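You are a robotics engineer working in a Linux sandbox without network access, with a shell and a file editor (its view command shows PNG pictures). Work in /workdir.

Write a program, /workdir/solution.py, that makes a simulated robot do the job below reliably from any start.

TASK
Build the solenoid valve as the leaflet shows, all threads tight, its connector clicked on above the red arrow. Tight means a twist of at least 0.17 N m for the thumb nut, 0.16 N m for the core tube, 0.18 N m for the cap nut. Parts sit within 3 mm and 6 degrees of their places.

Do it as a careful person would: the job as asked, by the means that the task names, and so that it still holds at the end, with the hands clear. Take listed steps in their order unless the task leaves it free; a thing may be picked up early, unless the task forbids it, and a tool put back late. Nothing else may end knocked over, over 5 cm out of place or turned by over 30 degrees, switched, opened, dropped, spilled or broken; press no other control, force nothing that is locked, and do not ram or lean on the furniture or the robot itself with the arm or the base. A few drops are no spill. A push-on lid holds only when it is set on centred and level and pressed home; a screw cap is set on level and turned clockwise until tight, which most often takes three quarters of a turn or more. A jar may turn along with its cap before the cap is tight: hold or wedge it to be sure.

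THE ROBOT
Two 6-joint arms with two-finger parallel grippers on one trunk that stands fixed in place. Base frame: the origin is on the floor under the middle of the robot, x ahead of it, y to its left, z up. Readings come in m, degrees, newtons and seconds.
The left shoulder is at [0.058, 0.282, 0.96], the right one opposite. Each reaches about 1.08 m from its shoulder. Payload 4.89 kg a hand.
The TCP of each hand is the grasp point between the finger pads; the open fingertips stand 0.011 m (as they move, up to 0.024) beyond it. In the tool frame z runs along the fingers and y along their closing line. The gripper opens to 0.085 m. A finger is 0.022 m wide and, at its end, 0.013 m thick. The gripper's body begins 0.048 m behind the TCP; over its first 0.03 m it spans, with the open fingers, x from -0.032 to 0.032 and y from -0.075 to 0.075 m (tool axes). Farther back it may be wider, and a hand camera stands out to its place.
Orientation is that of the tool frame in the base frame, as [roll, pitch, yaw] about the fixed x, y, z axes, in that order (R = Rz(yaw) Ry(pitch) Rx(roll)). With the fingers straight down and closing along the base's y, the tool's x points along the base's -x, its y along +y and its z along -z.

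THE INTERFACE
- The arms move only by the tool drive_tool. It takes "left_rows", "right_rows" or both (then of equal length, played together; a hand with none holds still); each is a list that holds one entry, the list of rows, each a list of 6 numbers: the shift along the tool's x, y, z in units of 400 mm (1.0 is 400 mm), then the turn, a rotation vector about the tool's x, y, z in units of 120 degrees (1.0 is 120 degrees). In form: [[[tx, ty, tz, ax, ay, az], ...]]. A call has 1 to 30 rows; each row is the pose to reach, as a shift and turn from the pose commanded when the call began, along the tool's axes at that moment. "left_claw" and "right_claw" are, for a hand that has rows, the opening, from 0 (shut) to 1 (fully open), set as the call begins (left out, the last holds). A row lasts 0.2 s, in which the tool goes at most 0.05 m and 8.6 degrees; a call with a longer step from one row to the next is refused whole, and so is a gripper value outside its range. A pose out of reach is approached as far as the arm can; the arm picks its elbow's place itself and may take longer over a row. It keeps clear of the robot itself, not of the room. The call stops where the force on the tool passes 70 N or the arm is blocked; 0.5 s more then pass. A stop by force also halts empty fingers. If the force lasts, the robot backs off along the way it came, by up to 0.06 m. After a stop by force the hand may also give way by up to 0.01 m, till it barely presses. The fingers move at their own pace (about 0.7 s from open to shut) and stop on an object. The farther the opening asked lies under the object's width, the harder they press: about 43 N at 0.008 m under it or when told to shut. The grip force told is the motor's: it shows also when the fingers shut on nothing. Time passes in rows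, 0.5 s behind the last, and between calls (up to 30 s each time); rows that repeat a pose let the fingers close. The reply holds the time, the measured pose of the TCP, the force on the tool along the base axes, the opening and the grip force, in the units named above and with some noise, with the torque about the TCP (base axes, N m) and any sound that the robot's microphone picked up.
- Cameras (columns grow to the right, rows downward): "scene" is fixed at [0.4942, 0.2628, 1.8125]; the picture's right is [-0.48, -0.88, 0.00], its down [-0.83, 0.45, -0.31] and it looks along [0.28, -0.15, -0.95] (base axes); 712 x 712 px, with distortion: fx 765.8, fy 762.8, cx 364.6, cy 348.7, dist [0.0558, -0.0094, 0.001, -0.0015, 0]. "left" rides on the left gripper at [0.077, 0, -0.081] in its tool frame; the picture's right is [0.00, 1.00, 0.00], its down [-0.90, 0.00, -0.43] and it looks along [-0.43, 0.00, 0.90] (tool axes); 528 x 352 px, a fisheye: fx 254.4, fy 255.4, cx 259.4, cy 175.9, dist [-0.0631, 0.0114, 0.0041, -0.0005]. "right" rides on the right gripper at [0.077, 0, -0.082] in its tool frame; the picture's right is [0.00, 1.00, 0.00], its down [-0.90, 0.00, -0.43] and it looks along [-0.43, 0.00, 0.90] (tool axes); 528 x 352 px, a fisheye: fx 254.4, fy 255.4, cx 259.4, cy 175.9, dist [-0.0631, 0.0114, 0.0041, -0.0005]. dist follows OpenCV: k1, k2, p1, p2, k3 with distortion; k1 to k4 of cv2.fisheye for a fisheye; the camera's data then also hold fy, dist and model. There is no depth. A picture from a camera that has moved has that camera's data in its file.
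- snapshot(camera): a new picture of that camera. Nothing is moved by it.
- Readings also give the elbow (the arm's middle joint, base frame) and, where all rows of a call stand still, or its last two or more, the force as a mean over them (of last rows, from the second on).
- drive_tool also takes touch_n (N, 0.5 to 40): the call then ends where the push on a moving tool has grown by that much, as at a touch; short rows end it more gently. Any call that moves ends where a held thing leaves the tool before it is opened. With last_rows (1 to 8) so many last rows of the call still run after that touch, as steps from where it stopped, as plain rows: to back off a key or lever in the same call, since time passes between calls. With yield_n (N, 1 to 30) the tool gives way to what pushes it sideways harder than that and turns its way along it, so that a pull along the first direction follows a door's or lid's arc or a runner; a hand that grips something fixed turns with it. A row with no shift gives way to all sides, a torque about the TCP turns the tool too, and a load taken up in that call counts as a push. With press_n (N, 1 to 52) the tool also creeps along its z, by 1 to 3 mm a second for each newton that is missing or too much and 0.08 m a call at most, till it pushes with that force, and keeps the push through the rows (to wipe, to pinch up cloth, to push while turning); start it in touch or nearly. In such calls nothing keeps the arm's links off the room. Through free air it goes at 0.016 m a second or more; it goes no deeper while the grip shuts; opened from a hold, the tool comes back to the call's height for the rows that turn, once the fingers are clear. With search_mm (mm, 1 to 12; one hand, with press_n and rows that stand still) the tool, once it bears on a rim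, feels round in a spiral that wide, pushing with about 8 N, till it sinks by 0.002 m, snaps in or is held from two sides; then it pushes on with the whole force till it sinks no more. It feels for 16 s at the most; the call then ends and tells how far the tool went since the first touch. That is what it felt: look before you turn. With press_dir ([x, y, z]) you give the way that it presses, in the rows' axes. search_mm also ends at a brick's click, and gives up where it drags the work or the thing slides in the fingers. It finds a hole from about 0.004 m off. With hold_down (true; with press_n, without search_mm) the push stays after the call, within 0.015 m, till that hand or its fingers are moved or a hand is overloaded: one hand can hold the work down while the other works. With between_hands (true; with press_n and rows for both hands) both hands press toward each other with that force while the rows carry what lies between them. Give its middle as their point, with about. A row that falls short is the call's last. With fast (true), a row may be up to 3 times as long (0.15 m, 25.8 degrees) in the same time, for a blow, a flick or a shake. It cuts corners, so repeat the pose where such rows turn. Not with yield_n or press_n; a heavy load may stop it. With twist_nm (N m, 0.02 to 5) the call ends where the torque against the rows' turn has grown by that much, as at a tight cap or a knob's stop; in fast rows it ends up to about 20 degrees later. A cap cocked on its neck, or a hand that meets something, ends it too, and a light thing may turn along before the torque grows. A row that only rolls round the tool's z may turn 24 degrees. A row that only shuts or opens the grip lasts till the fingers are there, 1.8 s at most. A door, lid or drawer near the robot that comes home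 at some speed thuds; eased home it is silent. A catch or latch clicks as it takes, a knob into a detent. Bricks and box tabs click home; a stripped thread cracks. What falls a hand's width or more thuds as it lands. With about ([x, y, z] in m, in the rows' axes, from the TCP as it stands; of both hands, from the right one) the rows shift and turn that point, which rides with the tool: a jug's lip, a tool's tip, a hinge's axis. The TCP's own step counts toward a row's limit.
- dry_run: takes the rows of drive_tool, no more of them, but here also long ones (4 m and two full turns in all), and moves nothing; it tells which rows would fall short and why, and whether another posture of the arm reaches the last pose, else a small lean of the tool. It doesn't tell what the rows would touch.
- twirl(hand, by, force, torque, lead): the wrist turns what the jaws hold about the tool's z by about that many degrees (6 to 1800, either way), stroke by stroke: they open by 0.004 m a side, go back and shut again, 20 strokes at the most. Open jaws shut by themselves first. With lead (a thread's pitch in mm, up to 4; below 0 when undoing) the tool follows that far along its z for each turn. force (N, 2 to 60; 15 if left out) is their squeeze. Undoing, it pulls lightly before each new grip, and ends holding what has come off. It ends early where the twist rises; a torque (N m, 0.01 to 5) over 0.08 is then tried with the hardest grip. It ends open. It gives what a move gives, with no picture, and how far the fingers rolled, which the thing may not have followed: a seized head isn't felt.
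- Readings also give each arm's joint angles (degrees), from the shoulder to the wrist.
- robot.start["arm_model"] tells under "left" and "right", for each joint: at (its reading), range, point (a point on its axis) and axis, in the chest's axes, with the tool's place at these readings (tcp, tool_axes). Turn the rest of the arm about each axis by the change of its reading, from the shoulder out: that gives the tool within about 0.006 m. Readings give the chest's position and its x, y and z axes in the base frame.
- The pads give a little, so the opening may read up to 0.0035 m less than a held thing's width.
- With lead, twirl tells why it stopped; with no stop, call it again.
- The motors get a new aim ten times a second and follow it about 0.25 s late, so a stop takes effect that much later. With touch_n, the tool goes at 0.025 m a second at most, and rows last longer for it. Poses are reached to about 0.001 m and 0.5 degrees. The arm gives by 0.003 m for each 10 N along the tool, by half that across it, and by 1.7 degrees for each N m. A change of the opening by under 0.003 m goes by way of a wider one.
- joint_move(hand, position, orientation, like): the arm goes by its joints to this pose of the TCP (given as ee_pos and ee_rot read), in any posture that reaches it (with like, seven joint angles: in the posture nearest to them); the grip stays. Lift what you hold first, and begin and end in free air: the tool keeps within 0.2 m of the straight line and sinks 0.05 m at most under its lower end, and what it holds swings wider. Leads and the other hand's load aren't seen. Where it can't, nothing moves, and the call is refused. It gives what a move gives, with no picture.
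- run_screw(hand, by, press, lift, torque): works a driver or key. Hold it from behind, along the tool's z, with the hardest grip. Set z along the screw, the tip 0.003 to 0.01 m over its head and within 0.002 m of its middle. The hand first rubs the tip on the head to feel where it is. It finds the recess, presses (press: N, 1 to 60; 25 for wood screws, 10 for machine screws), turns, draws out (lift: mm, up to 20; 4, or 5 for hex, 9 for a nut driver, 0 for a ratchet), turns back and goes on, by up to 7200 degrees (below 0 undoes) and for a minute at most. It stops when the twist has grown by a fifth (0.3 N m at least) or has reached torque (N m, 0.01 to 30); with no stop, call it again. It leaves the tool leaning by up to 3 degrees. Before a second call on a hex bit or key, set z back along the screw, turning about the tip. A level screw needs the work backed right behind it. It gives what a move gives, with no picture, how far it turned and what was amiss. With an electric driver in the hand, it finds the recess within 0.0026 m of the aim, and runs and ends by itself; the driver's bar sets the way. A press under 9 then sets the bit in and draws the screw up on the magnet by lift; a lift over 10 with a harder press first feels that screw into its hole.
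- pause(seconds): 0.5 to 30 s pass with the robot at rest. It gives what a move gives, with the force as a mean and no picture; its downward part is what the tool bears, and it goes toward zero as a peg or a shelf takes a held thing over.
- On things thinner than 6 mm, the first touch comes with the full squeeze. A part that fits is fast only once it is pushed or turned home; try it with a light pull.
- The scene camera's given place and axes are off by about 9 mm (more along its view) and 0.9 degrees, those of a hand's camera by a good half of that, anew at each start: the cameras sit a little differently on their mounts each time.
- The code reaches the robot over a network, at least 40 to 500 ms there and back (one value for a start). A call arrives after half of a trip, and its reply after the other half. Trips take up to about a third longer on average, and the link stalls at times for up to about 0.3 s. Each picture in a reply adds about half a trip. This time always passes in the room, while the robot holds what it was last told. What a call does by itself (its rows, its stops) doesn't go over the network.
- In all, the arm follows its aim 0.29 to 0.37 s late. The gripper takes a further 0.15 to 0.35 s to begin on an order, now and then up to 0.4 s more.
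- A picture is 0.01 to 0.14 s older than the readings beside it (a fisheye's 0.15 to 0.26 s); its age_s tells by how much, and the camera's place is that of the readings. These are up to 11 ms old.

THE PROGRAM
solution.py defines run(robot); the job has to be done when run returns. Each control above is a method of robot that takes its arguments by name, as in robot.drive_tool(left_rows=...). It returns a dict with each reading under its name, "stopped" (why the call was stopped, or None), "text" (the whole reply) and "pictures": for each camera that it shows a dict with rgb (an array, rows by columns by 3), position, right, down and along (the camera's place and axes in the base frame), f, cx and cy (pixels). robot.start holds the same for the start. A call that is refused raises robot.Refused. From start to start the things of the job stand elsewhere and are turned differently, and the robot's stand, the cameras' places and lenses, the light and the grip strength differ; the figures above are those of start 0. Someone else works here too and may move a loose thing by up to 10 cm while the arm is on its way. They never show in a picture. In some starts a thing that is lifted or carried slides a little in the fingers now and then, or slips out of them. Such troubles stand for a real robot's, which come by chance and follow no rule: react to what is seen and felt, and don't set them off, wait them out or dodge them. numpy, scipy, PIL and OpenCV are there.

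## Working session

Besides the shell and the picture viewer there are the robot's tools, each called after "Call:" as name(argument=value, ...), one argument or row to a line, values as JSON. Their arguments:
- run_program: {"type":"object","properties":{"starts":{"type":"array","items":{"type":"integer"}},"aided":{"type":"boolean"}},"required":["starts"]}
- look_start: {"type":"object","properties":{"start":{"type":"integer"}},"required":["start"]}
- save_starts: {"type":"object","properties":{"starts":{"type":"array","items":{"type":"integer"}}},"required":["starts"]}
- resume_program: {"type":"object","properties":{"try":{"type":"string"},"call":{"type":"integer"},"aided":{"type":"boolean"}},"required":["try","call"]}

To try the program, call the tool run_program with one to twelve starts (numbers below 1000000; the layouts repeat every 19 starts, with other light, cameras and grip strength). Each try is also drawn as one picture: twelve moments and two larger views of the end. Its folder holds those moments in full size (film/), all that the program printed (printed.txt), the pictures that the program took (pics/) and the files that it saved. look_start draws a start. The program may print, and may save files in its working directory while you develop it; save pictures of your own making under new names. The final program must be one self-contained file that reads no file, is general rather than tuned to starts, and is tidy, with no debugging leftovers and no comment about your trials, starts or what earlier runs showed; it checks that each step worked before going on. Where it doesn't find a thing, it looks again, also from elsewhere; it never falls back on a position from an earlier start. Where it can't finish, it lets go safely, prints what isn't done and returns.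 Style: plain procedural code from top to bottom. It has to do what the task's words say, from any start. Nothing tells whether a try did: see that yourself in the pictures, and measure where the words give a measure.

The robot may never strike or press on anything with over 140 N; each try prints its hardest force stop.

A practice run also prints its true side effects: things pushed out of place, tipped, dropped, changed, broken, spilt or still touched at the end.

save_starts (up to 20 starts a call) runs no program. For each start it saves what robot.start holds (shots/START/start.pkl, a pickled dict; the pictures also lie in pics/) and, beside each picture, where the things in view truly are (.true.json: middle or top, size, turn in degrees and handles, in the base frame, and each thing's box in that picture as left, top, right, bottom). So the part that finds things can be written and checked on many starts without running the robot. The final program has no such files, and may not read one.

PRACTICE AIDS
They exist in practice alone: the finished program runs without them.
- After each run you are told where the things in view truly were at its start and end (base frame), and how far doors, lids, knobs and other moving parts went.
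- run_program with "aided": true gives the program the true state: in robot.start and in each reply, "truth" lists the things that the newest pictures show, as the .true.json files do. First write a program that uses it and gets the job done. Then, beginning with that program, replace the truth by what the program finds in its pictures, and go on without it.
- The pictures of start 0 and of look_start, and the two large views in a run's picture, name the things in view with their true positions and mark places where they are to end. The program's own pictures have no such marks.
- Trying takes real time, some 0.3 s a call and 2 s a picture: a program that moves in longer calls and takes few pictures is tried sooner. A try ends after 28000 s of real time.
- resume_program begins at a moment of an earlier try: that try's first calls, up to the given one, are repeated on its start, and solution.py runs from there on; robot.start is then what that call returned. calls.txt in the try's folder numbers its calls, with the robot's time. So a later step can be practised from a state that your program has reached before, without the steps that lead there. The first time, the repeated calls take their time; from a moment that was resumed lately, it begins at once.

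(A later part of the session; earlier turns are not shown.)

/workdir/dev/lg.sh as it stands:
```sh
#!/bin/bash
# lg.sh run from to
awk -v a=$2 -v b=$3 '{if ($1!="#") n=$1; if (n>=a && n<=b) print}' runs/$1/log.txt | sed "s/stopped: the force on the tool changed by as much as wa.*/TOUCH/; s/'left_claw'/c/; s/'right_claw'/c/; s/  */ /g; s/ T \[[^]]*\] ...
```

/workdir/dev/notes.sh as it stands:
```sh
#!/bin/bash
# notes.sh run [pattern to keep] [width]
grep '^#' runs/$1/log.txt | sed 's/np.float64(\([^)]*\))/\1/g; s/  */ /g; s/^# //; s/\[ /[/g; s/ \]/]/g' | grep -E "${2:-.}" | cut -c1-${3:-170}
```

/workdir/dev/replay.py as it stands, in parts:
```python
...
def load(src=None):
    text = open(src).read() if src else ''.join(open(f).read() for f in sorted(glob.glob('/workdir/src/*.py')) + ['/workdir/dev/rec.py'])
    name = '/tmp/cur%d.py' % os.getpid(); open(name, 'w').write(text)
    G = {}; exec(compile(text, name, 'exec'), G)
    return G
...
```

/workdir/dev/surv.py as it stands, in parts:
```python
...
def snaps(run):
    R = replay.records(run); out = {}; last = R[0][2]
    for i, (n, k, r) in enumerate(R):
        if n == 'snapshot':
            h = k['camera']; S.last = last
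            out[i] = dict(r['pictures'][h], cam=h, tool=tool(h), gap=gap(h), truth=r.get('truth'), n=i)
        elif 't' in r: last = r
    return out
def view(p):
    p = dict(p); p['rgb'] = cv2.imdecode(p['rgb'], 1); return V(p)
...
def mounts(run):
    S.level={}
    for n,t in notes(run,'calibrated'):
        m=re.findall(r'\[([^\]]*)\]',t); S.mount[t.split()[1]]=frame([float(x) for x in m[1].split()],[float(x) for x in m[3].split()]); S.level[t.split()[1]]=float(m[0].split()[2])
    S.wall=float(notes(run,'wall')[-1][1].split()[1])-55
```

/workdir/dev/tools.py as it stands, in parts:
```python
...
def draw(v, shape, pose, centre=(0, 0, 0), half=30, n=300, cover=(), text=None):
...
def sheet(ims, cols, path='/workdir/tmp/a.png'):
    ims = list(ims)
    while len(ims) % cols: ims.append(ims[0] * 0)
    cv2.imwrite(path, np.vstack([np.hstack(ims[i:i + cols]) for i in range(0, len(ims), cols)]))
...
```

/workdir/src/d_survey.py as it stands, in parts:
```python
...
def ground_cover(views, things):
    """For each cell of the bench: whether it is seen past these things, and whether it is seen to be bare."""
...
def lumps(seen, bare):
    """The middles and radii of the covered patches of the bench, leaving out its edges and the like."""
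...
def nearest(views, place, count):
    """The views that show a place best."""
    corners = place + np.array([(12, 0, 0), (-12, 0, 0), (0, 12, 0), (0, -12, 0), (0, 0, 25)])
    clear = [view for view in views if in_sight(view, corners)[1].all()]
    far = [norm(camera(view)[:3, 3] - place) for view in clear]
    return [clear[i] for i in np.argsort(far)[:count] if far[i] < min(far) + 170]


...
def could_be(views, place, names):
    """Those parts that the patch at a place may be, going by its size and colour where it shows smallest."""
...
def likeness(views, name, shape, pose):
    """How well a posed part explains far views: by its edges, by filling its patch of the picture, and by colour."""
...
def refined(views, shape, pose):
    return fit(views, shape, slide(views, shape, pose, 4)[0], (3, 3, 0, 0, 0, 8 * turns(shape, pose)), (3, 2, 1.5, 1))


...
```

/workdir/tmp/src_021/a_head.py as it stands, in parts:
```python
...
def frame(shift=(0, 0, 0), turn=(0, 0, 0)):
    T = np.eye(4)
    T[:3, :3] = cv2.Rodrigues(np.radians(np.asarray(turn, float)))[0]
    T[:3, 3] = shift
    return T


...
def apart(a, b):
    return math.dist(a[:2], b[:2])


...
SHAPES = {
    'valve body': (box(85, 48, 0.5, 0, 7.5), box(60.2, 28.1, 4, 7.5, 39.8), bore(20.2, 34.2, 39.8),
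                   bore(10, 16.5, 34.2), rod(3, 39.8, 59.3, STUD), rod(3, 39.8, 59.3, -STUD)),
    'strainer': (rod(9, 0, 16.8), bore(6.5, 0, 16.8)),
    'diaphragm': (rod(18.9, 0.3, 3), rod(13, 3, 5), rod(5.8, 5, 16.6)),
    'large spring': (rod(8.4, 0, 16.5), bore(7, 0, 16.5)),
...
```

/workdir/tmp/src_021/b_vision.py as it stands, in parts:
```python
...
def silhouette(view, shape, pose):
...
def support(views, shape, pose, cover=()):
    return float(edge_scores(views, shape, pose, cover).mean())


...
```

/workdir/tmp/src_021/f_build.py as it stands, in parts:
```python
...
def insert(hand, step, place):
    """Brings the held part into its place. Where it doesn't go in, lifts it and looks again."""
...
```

```bash
cd /workdir; grep -a -E '^(13[7-9]|14[0-9]|15[0-7]) ' runs/021_start99/log.txt | sed -E 's/drive //; s/stopped in row/STOP/; s/\((left|right) hand\): //; s/the force on the tool changed.*//' | cut -c1-200; for r in runs/021_* runs/020_*; do grep -a 'down bonnet aimed' $r/log.txt | head -2| sed "s/^/$(basename $r) /" | cut -c1-140; done
```

```text
137 358.3 snap l 
138 365.8 l  27 [ 208.8 -115.9  -85.7   -0.3   -0.1  -62.3] -> [767.2  79.9 857. ] [179.7, -0.1, -87.6] F [-0.2, -0.2, -4.7] T [0.0, 0.0, -0.02] g 35.6 29.6  
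139 365.8 snap l 
140 368.4 l  3 [ 0.   0.   0.   0.   0.  -0.5] -> [767.3  80.  857.3] [179.7, -0.1, -87.1] F [0.4, -0.2, -6.0] T [-0.02, 0.02, -0.03] g 35.6 28.6  
141 373.0 l {'touch_n': 3} 18 [-0.  -0.1 22.1  0.   0.   0. ] -> [766.8  80.1 835.4] [179.7, -0.1, -87.1] F [0.0, -0.3, -5.7] T [-0.01, -0.01, -0.06] g 35.6 28.0  
142 374.6 l  3 [ 0.4 -0.5 -0.   0.   0.   0. ] -> [767.6  79.8 835.3] [179.7, -0.1, -87.1] F [0.5, 0.1, -4.5] T [0.0, 0.02, -0.01] g 35.6 29.0  
143 379.2 l {'touch_n': 3} 23 [-0.  -0.1 27.7  0.   0.   0. ] -> [767.9  79.2 816.3] [179.7, -0.1, -87.0] F [-0.4, -0.1, -2.3] T [-0.03, -0.01, 0.06] g 35.6 28.6 STOP 18 
144 381.0 l {'press_n': 3} 4 [0. 0. 0. 0. 0. 0.] -> [767.6  79.3 816.2] [179.9, -0.1, -87.1] F [0.31, -0.98, -2.15] T [-0.06, -0.05, -0.02] g 35.6 27.8  
145 382.8 l {'press_n': 3} 4 [-0.2  0.2 -0.   0.   0.   0. ] -> [767.6  79.3 816.3] [179.8, -0.1, -87.1] F [-0.4, 1.3, -0.4] T [-0.04, -0.03, 0.01] g 35.6 28.8  
146 384.6 l {'press_n': 3} 4 [ 0.8 -0.3  0.   0.   0.   0. ] -> [767.6  79.3 816.3] [179.8, -0.1, -87.1] F [-0.2, 0.0, 0.3] T [-0.03, -0.04, -0.03] g 35.6 28.5  
147 386.4 l {'press_n': 3} 4 [-0.5 -0.8 -0.   0.   0.   0. ] -> [767.8  79.3 816.3] [179.6, -0.1, -87.1] F [-1.0, -2.9, -2.5] T [-0.02, 0.02, 0.06] g 35.6 28.2  
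148 388.2 l {'press_n': 3} 4 [0.5 0.4 0.  0.  0.  0. ] -> [767.9  79.2 816.3] [179.7, -0.1, -87.0] F [-0.6, -0.1, -3.0] T [-0.01, 0.01, 0.08] g 35.6 28.6  
149 390.1 l {'press_n': 3} 4 [ 0.6 -0.9 -0.   0.   0.   0. ] -> [768.   78.9 816.2] [179.6, 0.0, -86.9] F [-3.1, 2.1, -2.2] T [0.03, 0.06, 0.14] g 35.6 28.5  
150 391.9 l {'press_n': 3} 4 [-0.7  0.6  0.   0.   0.   0. ] -> [768.   79.  816.2] [179.6, -0.1, -86.9] F [-2.2, -1.1, -3.4] T [0.01, 0.07, 0.11] g 35.6 28.5  
151 393.8 l {'press_n': 3} 4 [0.4 0.6 0.  0.  0.  0. ] -> [767.9  79.  816.2] [179.8, -0.1, -87.0] F [-0.3, 0.4, -0.6] T [0.0, 0.0, 0.07] g 35.6 28.5  
152 395.6 l {'press_n': 3} 4 [-0.6 -1.3 -0.   0.   0.   0. ] -> [768.1  79.  816.2] [179.5, -0.1, -86.9] F [-3.5, 0.4, -1.7] T [-0.03, 0.02, 0.08] g 35.6 28.3  
153 397.4 l {'press_n': 3} 4 [-0.3  0.9  0.   0.   0.   0. ] -> [768.   79.1 816.2] [179.6, -0.1, -87.0] F [-1.0, -2.2, -1.8] T [-0.01, 0.05, 0.08] g 35.6 28.8  
154 399.2 l {'press_n': 3} 4 [0.7 0.  0.  0.  0.  0. ] -> [767.9  79.1 816.2] [179.7, -0.1, -87.0] F [-0.5, 0.4, -3.0] T [0.02, 0.0, 0.03] g 35.6 28.3  
155 401.1 l {'press_n': 3} 4 [-1.7 -0.6 -0.   0.   0.   0. ] -> [768.   79.1 816.2] [179.5, -0.2, -86.9] F [-2.7, -3.2, -2.3] T [-0.02, 0.07, 0.13] g 35.6 28.5  
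156 405.3 l  16 [  0.1   0.4 -42.    0.    0.    0. ] -> [769.4  80.6 857. ] [179.7, -0.1, -87.1] F [-0.2, -0.4, -5.1] T [0.01, 0.03, -0.01] g 35.6 28.5  
157 405.3 snap l 
021_start100 # [156 430s] down bonnet aimed [-0.4   0.33] at [0.2  1.13] over stop 19.6 [ 0.3  0.  -5.2] True 
021_start100 # [158 436s] down bonnet aimed [-0.4   0.33] at [-0.19 -0.75] over stop 0.1 [-0.1  0.6 -2.1] True 
021_start101 # [208 544s] down bonnet aimed [-0.24  0.3 ] at [0.16 0.2 ] over stop 0.3 [ 0.2 -1.5 -4.2] True 
021_start102 # [160 369s] down bonnet aimed [-0.29 -0.14] at [-0.09 -0.84] over stop 0.5 [-0.2 -0.3 -5.7] True 
021_start106 # [192 435s] down bonnet aimed [-0.12 -0.12] at [-0.42 -1.22] over stop 20.2 [-1.   1.1 -4.7] True 
021_start106 # [194 440s] down bonnet aimed [-0.12 -0.12] at [-0.32 -0.32] over stop 0.3 [ 0.1  0.7 -4.6] True 
021_start110 # [251 693s] down bonnet aimed [-0.14  0.27] at [ 0.06 -0.83] over stop 0.1 [ 0.  -0.6 -4.4] True 
021_start95 # [196 483s] down bonnet aimed [ 0.08 -0.08] at [-0.02  0.32] over stop 0.3 [ 0.3 -0.8 -5.6] True 
021_start96 # [163 351s] down bonnet aimed [-0.   -0.47] at [ 0.36 -0.93] over stop 15.5 [-0.2 -0.2 -5.3] True 
021_start96 # [165 355s] down bonnet aimed [-0.   -0.47] at [ 0.16 -0.92] over stop 0.7 [ 0.   1.1 -5.7] True 
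021_start97 # [155 362s] down bonnet aimed [ 0.07 -0.16] at [ 0.17 -0.56] over stop 9.4 [-0.9  1.  -6. ] True 
021_start97 # [157 365s] down bonnet aimed [ 0.07 -0.16] at [ 0.16 -0.47] over stop 0.2 [-1.2 -0.9 -2.8] True 
021_start98 # [202 534s] down bonnet aimed [-0.39 -0.02] at [0.05 0.09] over stop 19.1 [-0.4 -0.7 -4.5] True 
021_start98 # [204 538s] down bonnet aimed [-0.39 -0.02] at [-0.09  0.08] over stop 5.1 [-0.9  0.7 -6.3] True 
021_start99 # [143 379s] down bonnet aimed [-0.08  0.34] at [ 0.21 -0.26] over stop 3.7 [-0.4 -0.1 -2.3] True 
021_start99 # [161 416s] down bonnet aimed [0.24 0.13] at [ 0.04 -0.87] over stop 20.3 [ 0.5  0.2 -4.8] True 
020_start79 # [164 388s] down bonnet aimed [-0.24  0.41] at [-0.24 -0.09] over stop -0.2 [ 1.1  0.3 -3.3] True 
020_start83 # [176 386s] down bonnet aimed [ 0.16 -0.11] at [1.16 0.09] over stop 0.7 [ 0.3  0.2 -6.1] True 
020_start84 # [627 1975s] down bonnet aimed [-0.06 -0.06] at [ 0.54 -0.06] over stop 0.4 [ 0.3  0.6 -5.2] True 
020_start85 # [152 371s] down bonnet aimed [-0.13 -0.08] at [0.22 0.43] over stop -0.1 [-0.4  0.2 -1.2] True 
020_start87 # [213 524s] down bonnet aimed [-0.41  0.07] at [ 0.39 -0.13] over stop 1.4 [ 0.3 -0.5 -5.1] True 
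020_start88 # [163 362s] down bonnet aimed [ 0.41 -0.32] at [-0.29  0.88] over stop 7.7 [ 0.3  0.  -4.8] True 
020_start88 # [168 370s] down bonnet aimed [ 0.41 -0.32] at [0.33 0.27] over stop 2.8 [-1.4 -0.1 -5.3] True 
020_start89 # [260 665s] down bonnet aimed [-0.18 -0.03] at [0.47 0.  ] over stop 6.3 [-0.1  0.  -5.6] True 
020_start89 # [266 675s] down bonnet aimed [-0.18 -0.03] at [0.12 0.17] over stop -0.1 [-1.6  0.8  0.5] True 
020_start90 # [152 370s] down bonnet aimed [0.44 0.25] at [0.25 0.29] over stop 6.2 [-1.  -0.6 -5. ] True 
020_start90 # [175 412s] down bonnet aimed [-0.13  0.24] at [ 0.17 -0.26] over stop 0.2 [ 0.2  1.  -5.1] True 
020_start91 # [302 841s] down bonnet aimed [-0.09 -0.22] at [0.01 0.08] over stop 14.9 [ 1.  -0.3 -4.8] True 
020_start91 # [304 845s] down bonnet aimed [-0.09 -0.22] at [-0.56  0.23] over stop 6.0 [ 5.9  0.  -5.9] True 
020_start94 # [299 810s] down bonnet aimed [-0.07  0.06] at [0.32 0.91] over stop 0.2 [-0.2 -0.7 -1.6] True 
```

```bash
cd /workdir; dev/notes.sh 021_start106 'thumb nut|TROUBLE|scored' 150 | sed -n '1,75p' | grep -v -E 'plan|hold|down'
```

```text
[70 152s] seen thumb nut 0.36 [711.97 211.57 740.] 0 0 <true [712. 212. 740.] yaw 117 tilt 0>
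[70 152s] seen thumb nut 0.26 [944.28 28.71 740.] 0 0 <true [943. 29. 740.] yaw -94 tilt 0>
[204 456s] examined thumb nut 72.82 0.51 0.93 [-37.3 -20.45 -10.29 -25.04 9.31 5.33 0.14] 
[204 456s] found thumb nut [943.29 28.44 739.29] 0.0 0 <true [943. 29. 740.] yaw -94 tilt 0>
[208 465s] held thumb nut [3.81 -0. 35.11] 24.8 32.7 
[215 478s] examined thumb nut 78.35 0.56 0.95 [-29.38 -17.6 -19.18 -40.2 10.41 10.81 -3.62] 
[215 478s] found thumb nut [880.64 98.5 739.29] 0.0 0 <true [880. 99. 740.] yaw -94 tilt 0>
[219 487s] held thumb nut [-0.04 -0. 33.61] 24.7 31.5 
[221 489s] TROUBLE thumb nut the left hand was stopped: stopped in row 8 (left hand): the held thing left the tool; the commanded pose is now the meas
[251 547s] seen thumb nut 0.39 [711.78 211.16 740.] 0 0 <true [712. 212. 740.] yaw 117 tilt 0>
[268 622s] examined thumb nut 159.01 0.57 1.0 [-45.19 -21.64 -40.32 -131.17 7.2 -42.25 -9.56] 
[268 622s] found thumb nut [711.77 211.39 739.29] 0.0 0 <true [712. 212. 740.] yaw 117 tilt 0>
[271 631s] held thumb nut [-0.75 -0. 34.72] 25.0 32.0 
[314 880s] screwed thumb nut 7 8.0 the twist at the wrist rose to the torque asked for 
[319 888s] inspected thumb nut [-0.88 -0.38 0.7] tilt 0.4 yaw -0.0 [0.6 0.56 0.28 0.29 0.23] 0.6 <true [774. -99. 788.] yaw 68 tilt 0>
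[326 934s] examined thumb nut 60.28 0.42 0.89 [] 
[326 934s] searched thumb nut [1093.32 408.89 740.] True 
[333 956s] examined thumb nut -18.64 0.12 0.87 [-51.66 -75.63 -56.34] 
[333 956s] searched thumb nut [631.27 -5.38 740.] False 
[340 980s] examined thumb nut -0.55 0.2 0.9 [-44.41 -5.76 -54.93] 
[340 980s] searched thumb nut [631.56 26.07 740.] False 
[346 998s] examined thumb nut 62.09 0.39 0.97 [-48.84 -26.77 -23.1 -89.93 -29.31 -6.71] 
[346 998s] searched thumb nut [882.68 76.35 740.] True 
[346 998s] scored 0.39 1 
[355 1031s] examined thumb nut 72.6 0.42 0.82 [-40.62 -50.42 -39.18 -125.04 3.73 -29.08 -10.51] 
[355 1031s] found thumb nut [882.66 90.03 751.93] -83.4 90 <true [883. 78. 737.] yaw -176 tilt 90>
[358 1043s] held thumb nut [-12.67 -0. 26.62] 24.2 29.8 
[372 1081s] examined thumb nut -29.35 0.12 0.92 [] 
[372 1081s] TROUBLE thumb nut the thumb nut is not where it seemed to be 
[402 1142s] seen thumb nut 0.2 [786.93 91.15 740.] 0 0 <true [789. 99. 739.] yaw -26 tilt 90>
[410 1193s] examined thumb nut 64.96 0.42 0.93 [] 
[410 1193s] searched thumb nut [1105.58 363.73 740.] True 
[416 1209s] examined thumb nut 56.39 0.41 0.88 [] 
[416 1209s] searched thumb nut [1105.37 416.85 740.] True 
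[422 1226s] examined thumb nut 73.83 0.45 0.97 [-41.65 -19.69 -27.92 -77.13 -6.9 -43.96 -21.67] 
[422 1226s] searched thumb nut [787.46 96.3 740.] True 
[422 1226s] scored 0.44 1 
[430 1250s] examined thumb nut 76.51 0.41 0.9 [-52.78 -30.58 -35.2 -114.9 -26.89 -26.78] 
[430 1250s] found thumb nut [795. 108.09 751.39] -114.1 90 <true [789. 99. 739.] yaw -26 tilt 90>
[433 1258s] held thumb nut [-14.42 -0. 22.51] 24.9 31.3 
[454 1312s] examined thumb nut -2.41 0.19 0.91 [-86.4 -65.11 -48.36 -150.68 -1.91 -83.88] 
[454 1312s] TROUBLE thumb nut the thumb nut is not where it seemed to be 
[494 1429s] examined thumb nut 68.39 0.43 0.93 [] 
[494 1429s] searched thumb nut [1105.58 351.24 740.] True 
[500 1446s] examined thumb nut 29.16 0.32 0.96 [-53.6 -0.79 -23.52 -0.72 -26.36 11.47] 
[500 1446s] searched thumb nut [779.86 103.26 740.] True 
[500 1446s] scored 0.31 1 
[508 1469s] examined thumb nut 17.08 0.33 0.42 [-9.06 -34.16 132.61 -57.27 -1.17 31.66] 
[508 1469s] searched thumb nut [1103.28 -255.55 740.] False 
[514 1487s] examined thumb nut 16.09 0.26 0.84 [] 
[514 1487s] searched thumb nut [994.29 -278.83 740.] False 
[522 1510s] examined thumb nut 64.67 0.43 0.87 [] 
[522 1510s] searched thumb nut [1116.91 412.59 740.] True 
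[531 1542s] examined thumb nut 68.25 0.39 0.86 [-73.19 -48.18 -36.94 -118.84 0.65 -66.31 -8.08] 
[531 1542s] found thumb nut [792.43 100.67 751.93] 165.4 90 <true [782. 104. 735.] yaw -104 tilt 90>
```

```bash
cd /workdir; dev/notes.sh 021_start101 'small spring|TROUBLE|scored' 150 | grep -v -E 'plan|hold|down'; echo; dev/notes.sh 021_start106 'plunger|scored' 150 | grep -v -E 'plan|hold|down' | tail -12;
```

```text
[67 160s] seen small spring 0.28 [721.53 -324.33 740.] 0 0 <true [722. -325. 740.] yaw 34 tilt 0>
[148 368s] TROUBLE bonnet the bonnet is not where it seemed to be 
[288 944s] scored 0.59 1 
[376 1341s] examined small spring 17.54 0.32 0.84 [] 
[376 1341s] searched small spring [703.41 -159.49 740.] True 
[382 1358s] examined small spring 5.85 0.24 0.88 [] 
[382 1358s] searched small spring [850.9 -339.24 740.] True 
[388 1376s] examined small spring 5.32 0.23 0.91 [-9.65 -17.77 -16.11 10.91 1.57] 
[388 1376s] searched small spring [654.96 -507.78 740.] True 
[388 1376s] scored 0.19 1 
[394 1394s] examined small spring 0.0 0.25 0.0 [] 
[394 1394s] searched small spring [1129.17 -509.89 740.] False 
[401 1416s] examined small spring -27.97 0.02 0.84 [] 
[401 1416s] searched small spring [909.31 96.02 740.] False 
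[401 1416s] TROUBLE small spring the small spring has not been seen 
[431 1481s] seen small spring 0.23 [722.13 -324.96 740.] 0 0 <true [722. -325. 740.] yaw 34 tilt 0>
[437 1527s] examined small spring 6.14 0.24 0.89 [-23.96 168.46 -7.18] 
[437 1527s] searched small spring [855.99 -344.13 740.] False 
[443 1544s] examined small spring 42.74 0.38 0.99 [-38.49 -16.96] 
[443 1544s] searched small spring [721.74 -324.9 740.] True 
[443 1544s] scored 0.38 1 
[460 1592s] examined small spring 41.53 0.33 0.97 [-53.42 -23.91] 
[460 1592s] found small spring [721.61 -324.15 740.36] -0.0 0 <true [722. -325. 740.] yaw 34 tilt 0>
[463 1599s] held small spring [0.19 -0. 26.14] 11.7 23.3 
[475 1624s] inspected small spring [-0.08 0.02 0.46] tilt 0.4 yaw 0.0 [0.45 0.42 0.16 0.05 0.07] 0.45 <true [817. -110. 834.] yaw 14 tilt 0>

[422 1226s] scored 0.44 1 
[500 1446s] scored 0.31 1 
[619 1916s] examined plunger 130.99 0.59 0.99 [-29.35 -79.46 -2.68 28.85] 
[619 1916s] searched plunger [1101.28 -252.93 740.] True 
[619 1916s] scored 0.58 1 
[628 1955s] examined plunger 133.36 0.53 0.99 [-35.12 -15.83 -23.83 39.67] 
[628 1955s] found plunger [1100.72 -252.63 739.83] -0.0 0 <true [1099. -252. 740.] yaw 130 tilt 0>
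[632 1973s] held plunger [-18.98 -0. 30.71] 13.6 29.6 
[653 2029s] examined plunger 192.79 0.67 1.0 [-53.64 -40.38 -58.56 18.08] 
[653 2029s] found plunger [917.75 -320.93 739.83] -0.0 0 <true [918. -321. 740.] yaw 130 tilt 0>
[658 2040s] held plunger [0.42 0. 36.17] 13.6 30.4 
[690 2095s] inspected plunger [0.22 -0.09 0.87] tilt 1.1 yaw -0.0 [0.64 0.61 0.34 0.24 0.21] 0.64 <true [780. -52. 802.] yaw -119 tilt 0>
```

```bash
cd /workdir; cat dev/surv.py | head -60; dev/notes.sh 021_start106 'plan thumb|set down thumb' 170 | sed -n 5,22p; dev/notes.sh 021_start101 'seen|TROUBLE' 120 | sed -n 14,36p
```

```text
"""Pulls the sweeps out of recorded tries."""
import sys; sys.path.insert(0,'/workdir/dev')
from tools import *
import replay, re
def note(*a): pass
def snaps(run):
    R = replay.records(run); out = {}; last = R[0][2]
    for i, (n, k, r) in enumerate(R):
        if n == 'snapshot':
            h = k['camera']; S.last = last
            out[i] = dict(r['pictures'][h], cam=h, tool=tool(h), gap=gap(h), truth=r.get('truth'), n=i)
        elif 't' in r: last = r
    return out
def view(p):
    p = dict(p); p['rgb'] = cv2.imdecode(p['rgb'], 1); return V(p)
def notes(run, word):
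    return [(int(m.group(1)), m.group(2)) for m in (re.match(r'# \[(\d+) \d+s\] (.*)', l) for l in open('/workdir/runs/%s/log.txt' % run)) if m and m.group(2).startswith(word)]
def bird(views):
    ground = np.float32(GROUND + (0, 0, S.table)); tot = np.zeros(GROUND.shape[:2] + (3,)); w = 1e-6
    for v in views:
        uv, ok = in_sight(v, ground); ray = camera(v)[:3, 3] - ground; k = ok * (ray[..., 2] / norm(ray)) ** 12
        tot += sample(v.rgb, uv) * k[..., None]; w = w + k
    return np.uint8(tot / w[..., None])[..., ::-1]
def mounts(run):
    S.level={}
    for n,t in notes(run,'calibrated'):
        m=re.findall(r'\[([^\]]*)\]',t); S.mount[t.split()[1]]=frame([float(x) for x in m[1].split()],[float(x) for x in m[3].split()]); S.level[t.split()[1]]=float(m[0].split()[2])
    S.wall=float(notes(run,'wall')[-1][1].split()[1])-55
[215 478s] plan thumb nut build left [880.64 98.5 773.24 0. 0.] -20.0 None 
[251 547s] plan thumb nut build left [711.78 211.16 773.96 0. 0.] -20.0 None 
[268 622s] plan thumb nut build left [711.77 211.39 773.24 0. 0.] -20.0 None 
[346 998s] plan thumb nut restage right [883.71 63.76 768.05 93.25 30.] None [825.76 167.18 764.85 153.25 -60.] 
[355 1031s] plan thumb nut restage right [884.01 65.22 767.88 93.11 30.] None [785.78 127.21 764.85 153.11 -60.] 
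[360 1051s] set down thumb nut -0.55 
[361 1053s] plan thumb nut build left [800.44 118.64 773.96 0. 0.] -20.0 None 
[422 1226s] plan thumb nut restage left [785.44 89.47 767.98 63.71 18.] None [806.37 112.89 764.09 63.71 -62.98] 
[430 1250s] plan thumb nut restage left [785.44 89.56 767.27 62.71 18.] None [806.59 112.78 764.09 62.71 -62.98] 
[435 1265s] set down thumb nut 0.01 
[436 1267s] plan thumb nut build right [800.46 98.67 773.96 0. 0.] 20.0 None 
[522 1510s] plan thumb nut restage right [769.64 103.6 768.16 -12.84 24.] None [824.74 144.65 762.85 -72.84 -66.] 
[531 1542s] plan thumb nut restage right [770.34 106.52 767.99 -14.82 24.] None [824.21 144.5 762.85 -74.82 -66.] 
[538 1566s] set down thumb nut 0.15 
[539 1567s] plan thumb nut build left [820.75 159.8 773.96 0. 0.] -20.0 None 
[559 1616s] plan thumb nut build left [820.76 159.04 773.24 0. 0.] -20.0 None 
[67 160s] seen small spring 0.28 [721.53 -324.33 740.] 0 0 <true [722. -325. 740.] yaw 34 tilt 0>
[67 160s] seen thumb nut 0.26 [912.96 101.97 740.] 0 0 <true [913. 102. 740.] yaw 61 tilt 0>
[148 368s] TROUBLE bonnet the bonnet is not where it seemed to be 
[179 438s] seen valve body 0.66 [817. -108.97 740.] -128 0 <true [817. -110. 740.] yaw 52 tilt 0>
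[179 438s] seen coil ring 0.69 [939.73 -447.25 740.] 0 0 <true [939. -447. 740.] yaw 56 tilt 0>
[179 438s] seen bonnet 0.66 [700.64 101.85 740.] 91 0 <true [701. 102. 740.] yaw -89 tilt 0>
[179 438s] seen coil 0.66 [641.46 -480.04 740.] 90 0 <true [642. -481. 740.] yaw 90 tilt 0>
[179 438s] seen block 0.64 [653.78 -268.99 740.] -90 0 
[179 438s] seen cap nut 0.58 [685.83 -82.81 740.] 0 0 <true [686. -83. 740.] yaw -95 tilt 0>
[179 438s] seen plunger 0.56 [769.09 -280.56 740.] 0 0 <true [769. -281. 740.] yaw 17 tilt 0>
[179 438s] seen connector 0.46 [857.23 -325.74 740.] -34 0 <true [857. -327. 740.] yaw -34 tilt 0>
[179 438s] seen core tube 0.43 [683.01 -130.63 740.] 0 0 <true [683. -132. 740.] yaw -91 tilt 0>
[179 438s] seen thumb nut 0.33 [830.24 237.52 740.] 0 0 <true [831. 238. 740.] yaw 62 tilt 0>
[401 1416s] TROUBLE small spring the small spring has not been seen 
[431 1481s] seen valve body 0.55 [817.69 -109.34 740.] -128 0 <true [817. -110. 740.] yaw 52 tilt 0>
[431 1481s] seen block 0.65 [655.12 -269. 740.] -90 0 
[431 1481s] seen coil ring 0.64 [939.17 -447.01 740.] 0 0 <true [939. -447. 740.] yaw 56 tilt 0>
[431 1481s] seen coil 0.63 [641.55 -479.76 740.] 90 0 <true [642. -481. 740.] yaw 90 tilt 0>
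[431 1481s] seen cap nut 0.56 [685.77 -82.88 740.] 0 0 <true [686. -83. 740.] yaw -95 tilt 0>
[431 1481s] seen core tube 0.55 [682.32 -132.3 740.] 0 0 <true [683. -132. 740.] yaw -91 tilt 0>
[431 1481s] seen connector 0.47 [857.14 -325.77 740.] -34 0 <true [857. -327. 740.] yaw -34 tilt 0>
[431 1481s] seen small spring 0.23 [722.13 -324.96 740.] 0 0 <true [722. -325. 740.] yaw 34 tilt 0>
```

```bash
cd /workdir; cat > tmp/d11.py <<'EOF'
import sys; sys.path.insert(0,'/workdir/dev')
from surv import *
run='021_start101'; P=snaps(run); mounts(run)
ns=[n for n in P if 148<n<=179]; views=[view(P[n]) for n in ns]
print(ns)
for name,place in (('small spring',np.array([722,-325,740.])),('thumb nut',np.array([913,102,740.]))):
    seen,bare=ground_cover(views,[])
    L=[(np.round(p),round(r,1)) for p,r in lumps(seen,bare) if apart(p,place)<30]; print(name,L)
    ch=nearest(views,place,4); shape=SHAPES[name]
    pose=refined(ch,shape,frame(place))
    print(pose[:3,3],'could',could_be(ch,place,[name]),'sup',support(ch,shape,pose),'like',likeness(ch,name,shape,pose),[round(float(v.mat[silhouette(v,shape,pose)>0].mean()),2) for v in ch], [round(support([v],shape,pose),2) for v in ch])
    if name=='small spring': sheet([draw(v,None,pose,(0,0,7),40,260) for v in ch],4)
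EOF
OMP_NUM_THREADS=1 python3 tmp/d11.py
```

```text
[152, 154, 156, 158, 160, 162, 164, 167, 169, 171, 173, 175, 177, 179]
small spring [(array([ 722, -326,  740]), np.float32(10.0))]
[ 721.97 -325.32  740.  ] could ['small spring'] sup 0.17790268450056476 like 0.15474692615796423 [0.04, 0.08, 0.02, 0.0] [0.19, 0.03, 0.28, 0.21]
thumb nut [(array([918, 108, 740]), np.float32(10.0))]
[912.73 101.61 740.  ] could ['thumb nut'] sup 0.38617928113306266 like 0.13035392346425942 [0.48, 0.01, 0.0] [0.31, 0.5, 0.34]
```

```bash
cd /workdir; for r in "356 363" "431 438" "532 541"; do dev/lg.sh 021_start106 $r 200 | sed 's/the force on the tool changed.*//'; echo; done
```

```text
356 1039.6 r {c: 0.414} 5 [ 4. 0.6 9. -0.1 0.1 0.1] -> [884.1 65.4 780.5] [-179.8, 30.1, -86.8] F [0.12, -0.02, 0.25] g 35.0 0.0 cpu 6.6
357 1041.2 r {'touch_n': 5} 4 [ 6.3 0. 10.9 0. 0. 0. ] -> [883. 65.8 768.5] [-179.8, 30.1, -86.8] F [-0.4, 0.5, 0.1] g 35.0 0.0 
358 1043.1 r {c: 0.179} 3 [0. 0. 0. 0. 0. 0.] -> [883. 65.7 768.6] [-179.8, 30.1, -86.8] F [0.01, -0.13, 0.1] g 24.2 29.8 
# [358 1043s] held thumb nut [-12.67 -0. 26.62] 24.2 29.8 
359 1047.9 r 19 [-65. 93.7 20.9 16.9 80.9 -63.9] -> [785.9 124.2 783.4] [179.9, -59.8, -26.8] F [0.2, -0.7, 0.0] g 24.2 29.8 
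360 1050.9 r {'touch_n': 4} 11 [-16.9 -0. 9.8 0. 0. 0. ] -> [785.6 126.2 764.3] [179.9, -59.8, -26.9] F [0.5, 0.2, -0.7] g 24.2 29.9 
# [360 1051s] set down thumb nut -0.55 
361 1052.6 r {c: 0.391} 3 [0. 0. 0. 0. 0. 0.] -> [785.6 126.1 764.3] [179.9, -59.8, -26.9] F [-0.14, 0.03, -0.26] g 33.6 0.1 
# [361 1053s] plan thumb nut build left [800.44 118.64 773.96 0. 0. ] -20.0 None 
362 1054.3 r 2 [15.1 0. -8.8 0. 0. 0. ] -> [786.7 125.7 780.7] [179.9, -59.8, -26.9] F [-0.5, 0.2, 0.7] g 33.6 0.0 
363 1059.9 r {c: 1.0} 24 [ 127.3 612.7 -176.4 -77.5 -18.7 134.9] -> [ 429.9 -380.3 984.5] [-179.8, 0.1, -179.7] F [-0.53, -0.39, 0.0] g 84.9 0.0 

431 1254.8 l {c: 0.414} 5 [ 1.9 -0.5 10.7 0.1 -0.4 1. ] -> [785.3 88.9 778.7] [-180.0, 18.1, -117.2] F [-0.06, -0.12, 0.15] g 35.3 0.0 cpu 3.5
432 1256.3 l {'touch_n': 5} 4 [ 3.6 0. 10.9 0. 0. 0. ] -> [785.5 89.7 768.1] [-180.0, 18.1, -117.2] F [0.4, 0.9, -0.1] g 35.3 0.0 
433 1258.3 l {c: 0.179} 3 [0. 0. 0. 0. 0. 0.] -> [785.5 89.7 768.3] [-180.0, 18.1, -117.2] F [0.03, 0.06, 0.05] g 24.9 31.3 
# [433 1258s] held thumb nut [-14.42 -0. 22.51] 24.9 31.3 
434 1262.1 l 15 [-33. -8.2 -3.7 -0. 81.1 0.1] -> [807.7 113.7 782. ] [-179.4, -62.9, -117.7] F [-0.8, 0.2, -0.5] g 24.9 31.1 
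435 1265.0 l {'touch_n': 4} 11 [-16.8 0.1 8.6 0. 0. 0. ] -> [807.5 112.4 764.1] [-179.5, -62.9, -117.7] F [-0.4, 0.0, 1.5] g 24.9 30.8 
# [435 1265s] set down thumb nut 0.01 
436 1266.8 l {c: 0.399} 3 [0. 0. 0. 0. 0. 0.] -> [807.2 112.6 763.2] [-179.5, -62.9, -117.7] F [0.15, 0.12, 0.61] g 33.7 0.1 
# [436 1267s] plan thumb nut build right [800.46 98.67 773.96 0. 0. ] 20.0 None 
437 1268.3 l 2 [ 8.9 -0. -4.6 0. 0. 0. ] -> [807.2 112.4 774. ] [-179.4, -62.9, -117.7] F [0.0, 0.4, -0.5] g 33.7 0.1 
438 1272.5 l {c: 1.0} 17 [ 155.3 456.8 -153.5 -34.6 -56.1 56. ] -> [433. 378.5 981.8] [180.0, -0.2, 179.9] F [-0.62, 1.01, 0.16] g 85.5 0.2 

532 1548.9 r {c: 0.414} 5 [ 3.8 4.1 11.4 0.9 0.2 1.8] -> [771. 107.6 777.6] [180.0, 24.1, 165.1] F [0.38, 0.0, -0.27] g 34.9 0.2 cpu 5.0
533 1550.3 r 3 [ 0.3 -1.2 -0.1 0. 0. 0. ] -> [769.9 106.7 778.3] [179.9, 24.1, 165.1] F [-0.7, -0.8, 0.3] g 34.9 0.0 
534 1551.8 r {'touch_n': 5} 4 [ 4.2 -0. 9.4 0. 0. 0. ] -> [769.8 105.7 767.9] [180.0, 24.1, 165.1] F [0.6, -0.2, -0.2] g 34.9 0.1 
535 1553.8 r {c: 0.179} 3 [0. 0. 0. 0. 0. 0.] -> [769.8 105.7 768. ] [180.0, 24.1, 165.1] F [-0.11, -0.2, 0.01] g 24.6 31.9 
# [535 1554s] held thumb nut [-14.58 0. 24.13] 24.6 31.9 
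536 1560.2 r 28 [ 24.7 4.9 -55.7 -23.6 81. 61.6] -> [726.1 122.9 809.9] [-179.5, -65.9, 104.8] F [-0.2, -0.5, -0.4] g 24.6 32.0 
537 1562.6 r 8 [-27.9 100.4 7. -0.2 0.1 -0.2] -> [824.9 144. 780. ] [-179.5, -65.9, 104.7] F [0.0, -0.7, -0.2] g 24.6 32.4 
538 1565.5 r {'touch_n': 4} 11 [-16.6 0.1 7.4 0. 0. 0. ] -> [825. 144.3 763. ] [-179.6, -65.9, 104.8] F [0.5, 0.4, 0.9] g 24.6 31.5 
# [538 1566s] set down thumb nut 0.15 
539 1567.2 r {c: 0.395} 3 [0. 0. 0. 0. 0. 0.] -> [825. 144.3 763. ] [-179.6, -65.9, 104.8] F [0.15, 0.03, 0.07] g 33.8 0.1 
# [539 1567s] plan thumb nut build left [820.75 159.8 773.96 0. 0. ] -20.0 None 
540 1568.9 r 2 [14.2 -0. -6.3 0. 0. 0. ] -> [825.1 145.4 779.1] [-179.6, -65.9, 104.8] F [0.0, 0.0, 1.0] g 33.8 0.1 
541 1574.1 r {c: 1.0} 22 [ 17.2 -519.4 -450. 42.6 -56. -66. ] -> [ 431.7 -382.5 973.9] [-180.0, 0.2, 179.9] F [-0.33, -1.02, -0.01] g 85.5 0.1 
```

```bash
cd /workdir; cat > tmp/cy.py <<'EOF'
import sys; sys.path.insert(0,'/workdir/dev')
import pickle,glob,numpy as np
def calls(r):
    for f in sorted(glob.glob(r+'/calls0*.pkl')):
        with open(f,'rb') as h:
            while True:
                try: yield pickle.load(h)
                except EOFError: break
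for r in sorted(glob.glob('runs/021_*')):
    out={k:[] for k in ('core tube','valve coil','coil ring','cap nut','valve body')}; on=False
    for n,(name,kw,rep) in enumerate(calls(r)):
        T={t['name']:t for t in rep.get('truth') or ()}
        on|='valve coil' in T and 0.83<T['valve coil']['centre'][2]<0.838
        for k in out:
            if on and k in T and (T[k]['centre'][2]>0.82 or k=='valve body'):
                v=round(T[k]['yaw'])
                if not out[k] or out[k][-1][1]!=v: out[k].append((n,v))
    print(r[5:],' | '.join(k[-4:]+' '+' '.join('%d:%d'%x for x in v[-4:]) for k,v in out.items()))
EOF
python3 tmp/cy.py
```

```text
021_start100 tube 431:19 527:15 | coil 431:-67 527:-71 | ring 477:-95 527:-99 |  nut 502:-46 505:-45 523:-44 527:-55 | body 431:-72
021_start101 tube 537:-78 602:-81 | coil 537:57 602:54 | ring 556:47 602:44 |  nut 591:-86 595:-87 600:-88 602:-102 | body 537:52
021_start102 tube 372:-31 420:-32 432:-36 | coil 372:-55 432:-59 | ring 385:54 392:55 432:51 456:50 |  nut 420:-153 426:-154 432:-162 456:-163 | body 372:-59
021_start106 tube 837:38 910:35 | coil 837:-92 910:-95 | ring 857:-65 910:-68 |  nut 880:-115 897:-114 910:-125 | body 837:-97
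021_start110 tube 646:-5 707:-7 769:-6 | coil 646:-179 707:179 769:180 | ring 707:52 716:53 719:52 769:53 |  nut 707:-16 716:-15 719:-16 769:-15 | body 646:177
021_start95 tube 511:69 704:68 809:69 | coil 511:-12 704:-14 809:-13 | ring 547:11 692:-29 704:-30 809:-29 |  nut 697:36 702:35 704:23 809:24 | body 511:-17 715:-18
021_start96 tube 397:-60 503:-64 541:-65 | coil 397:-154 503:-157 517:-158 541:-159 | ring 436:-106 503:-109 517:-110 541:-111 |  nut 494:94 499:95 503:73 517:72 | body 397:-159
021_start97 tube 362:-28 434:-30 448:-32 | coil 362:-89 434:-92 448:-93 | ring 376:-150 434:-152 448:-154 |  nut 415:97 424:95 434:88 448:87 | body 362:-94
021_start98 tube 514:-114 623:-120 | coil 514:95 623:89 | ring 548:-145 623:-151 |  nut 614:43 616:40 620:38 623:28 | body 514:91
021_start99 tube 499:155 568:157 580:155 | coil 499:89 568:91 580:89 | ring 517:177 520:176 568:177 580:176 |  nut 555:-96 559:-95 568:-114 580:-115 | body 499:85
```

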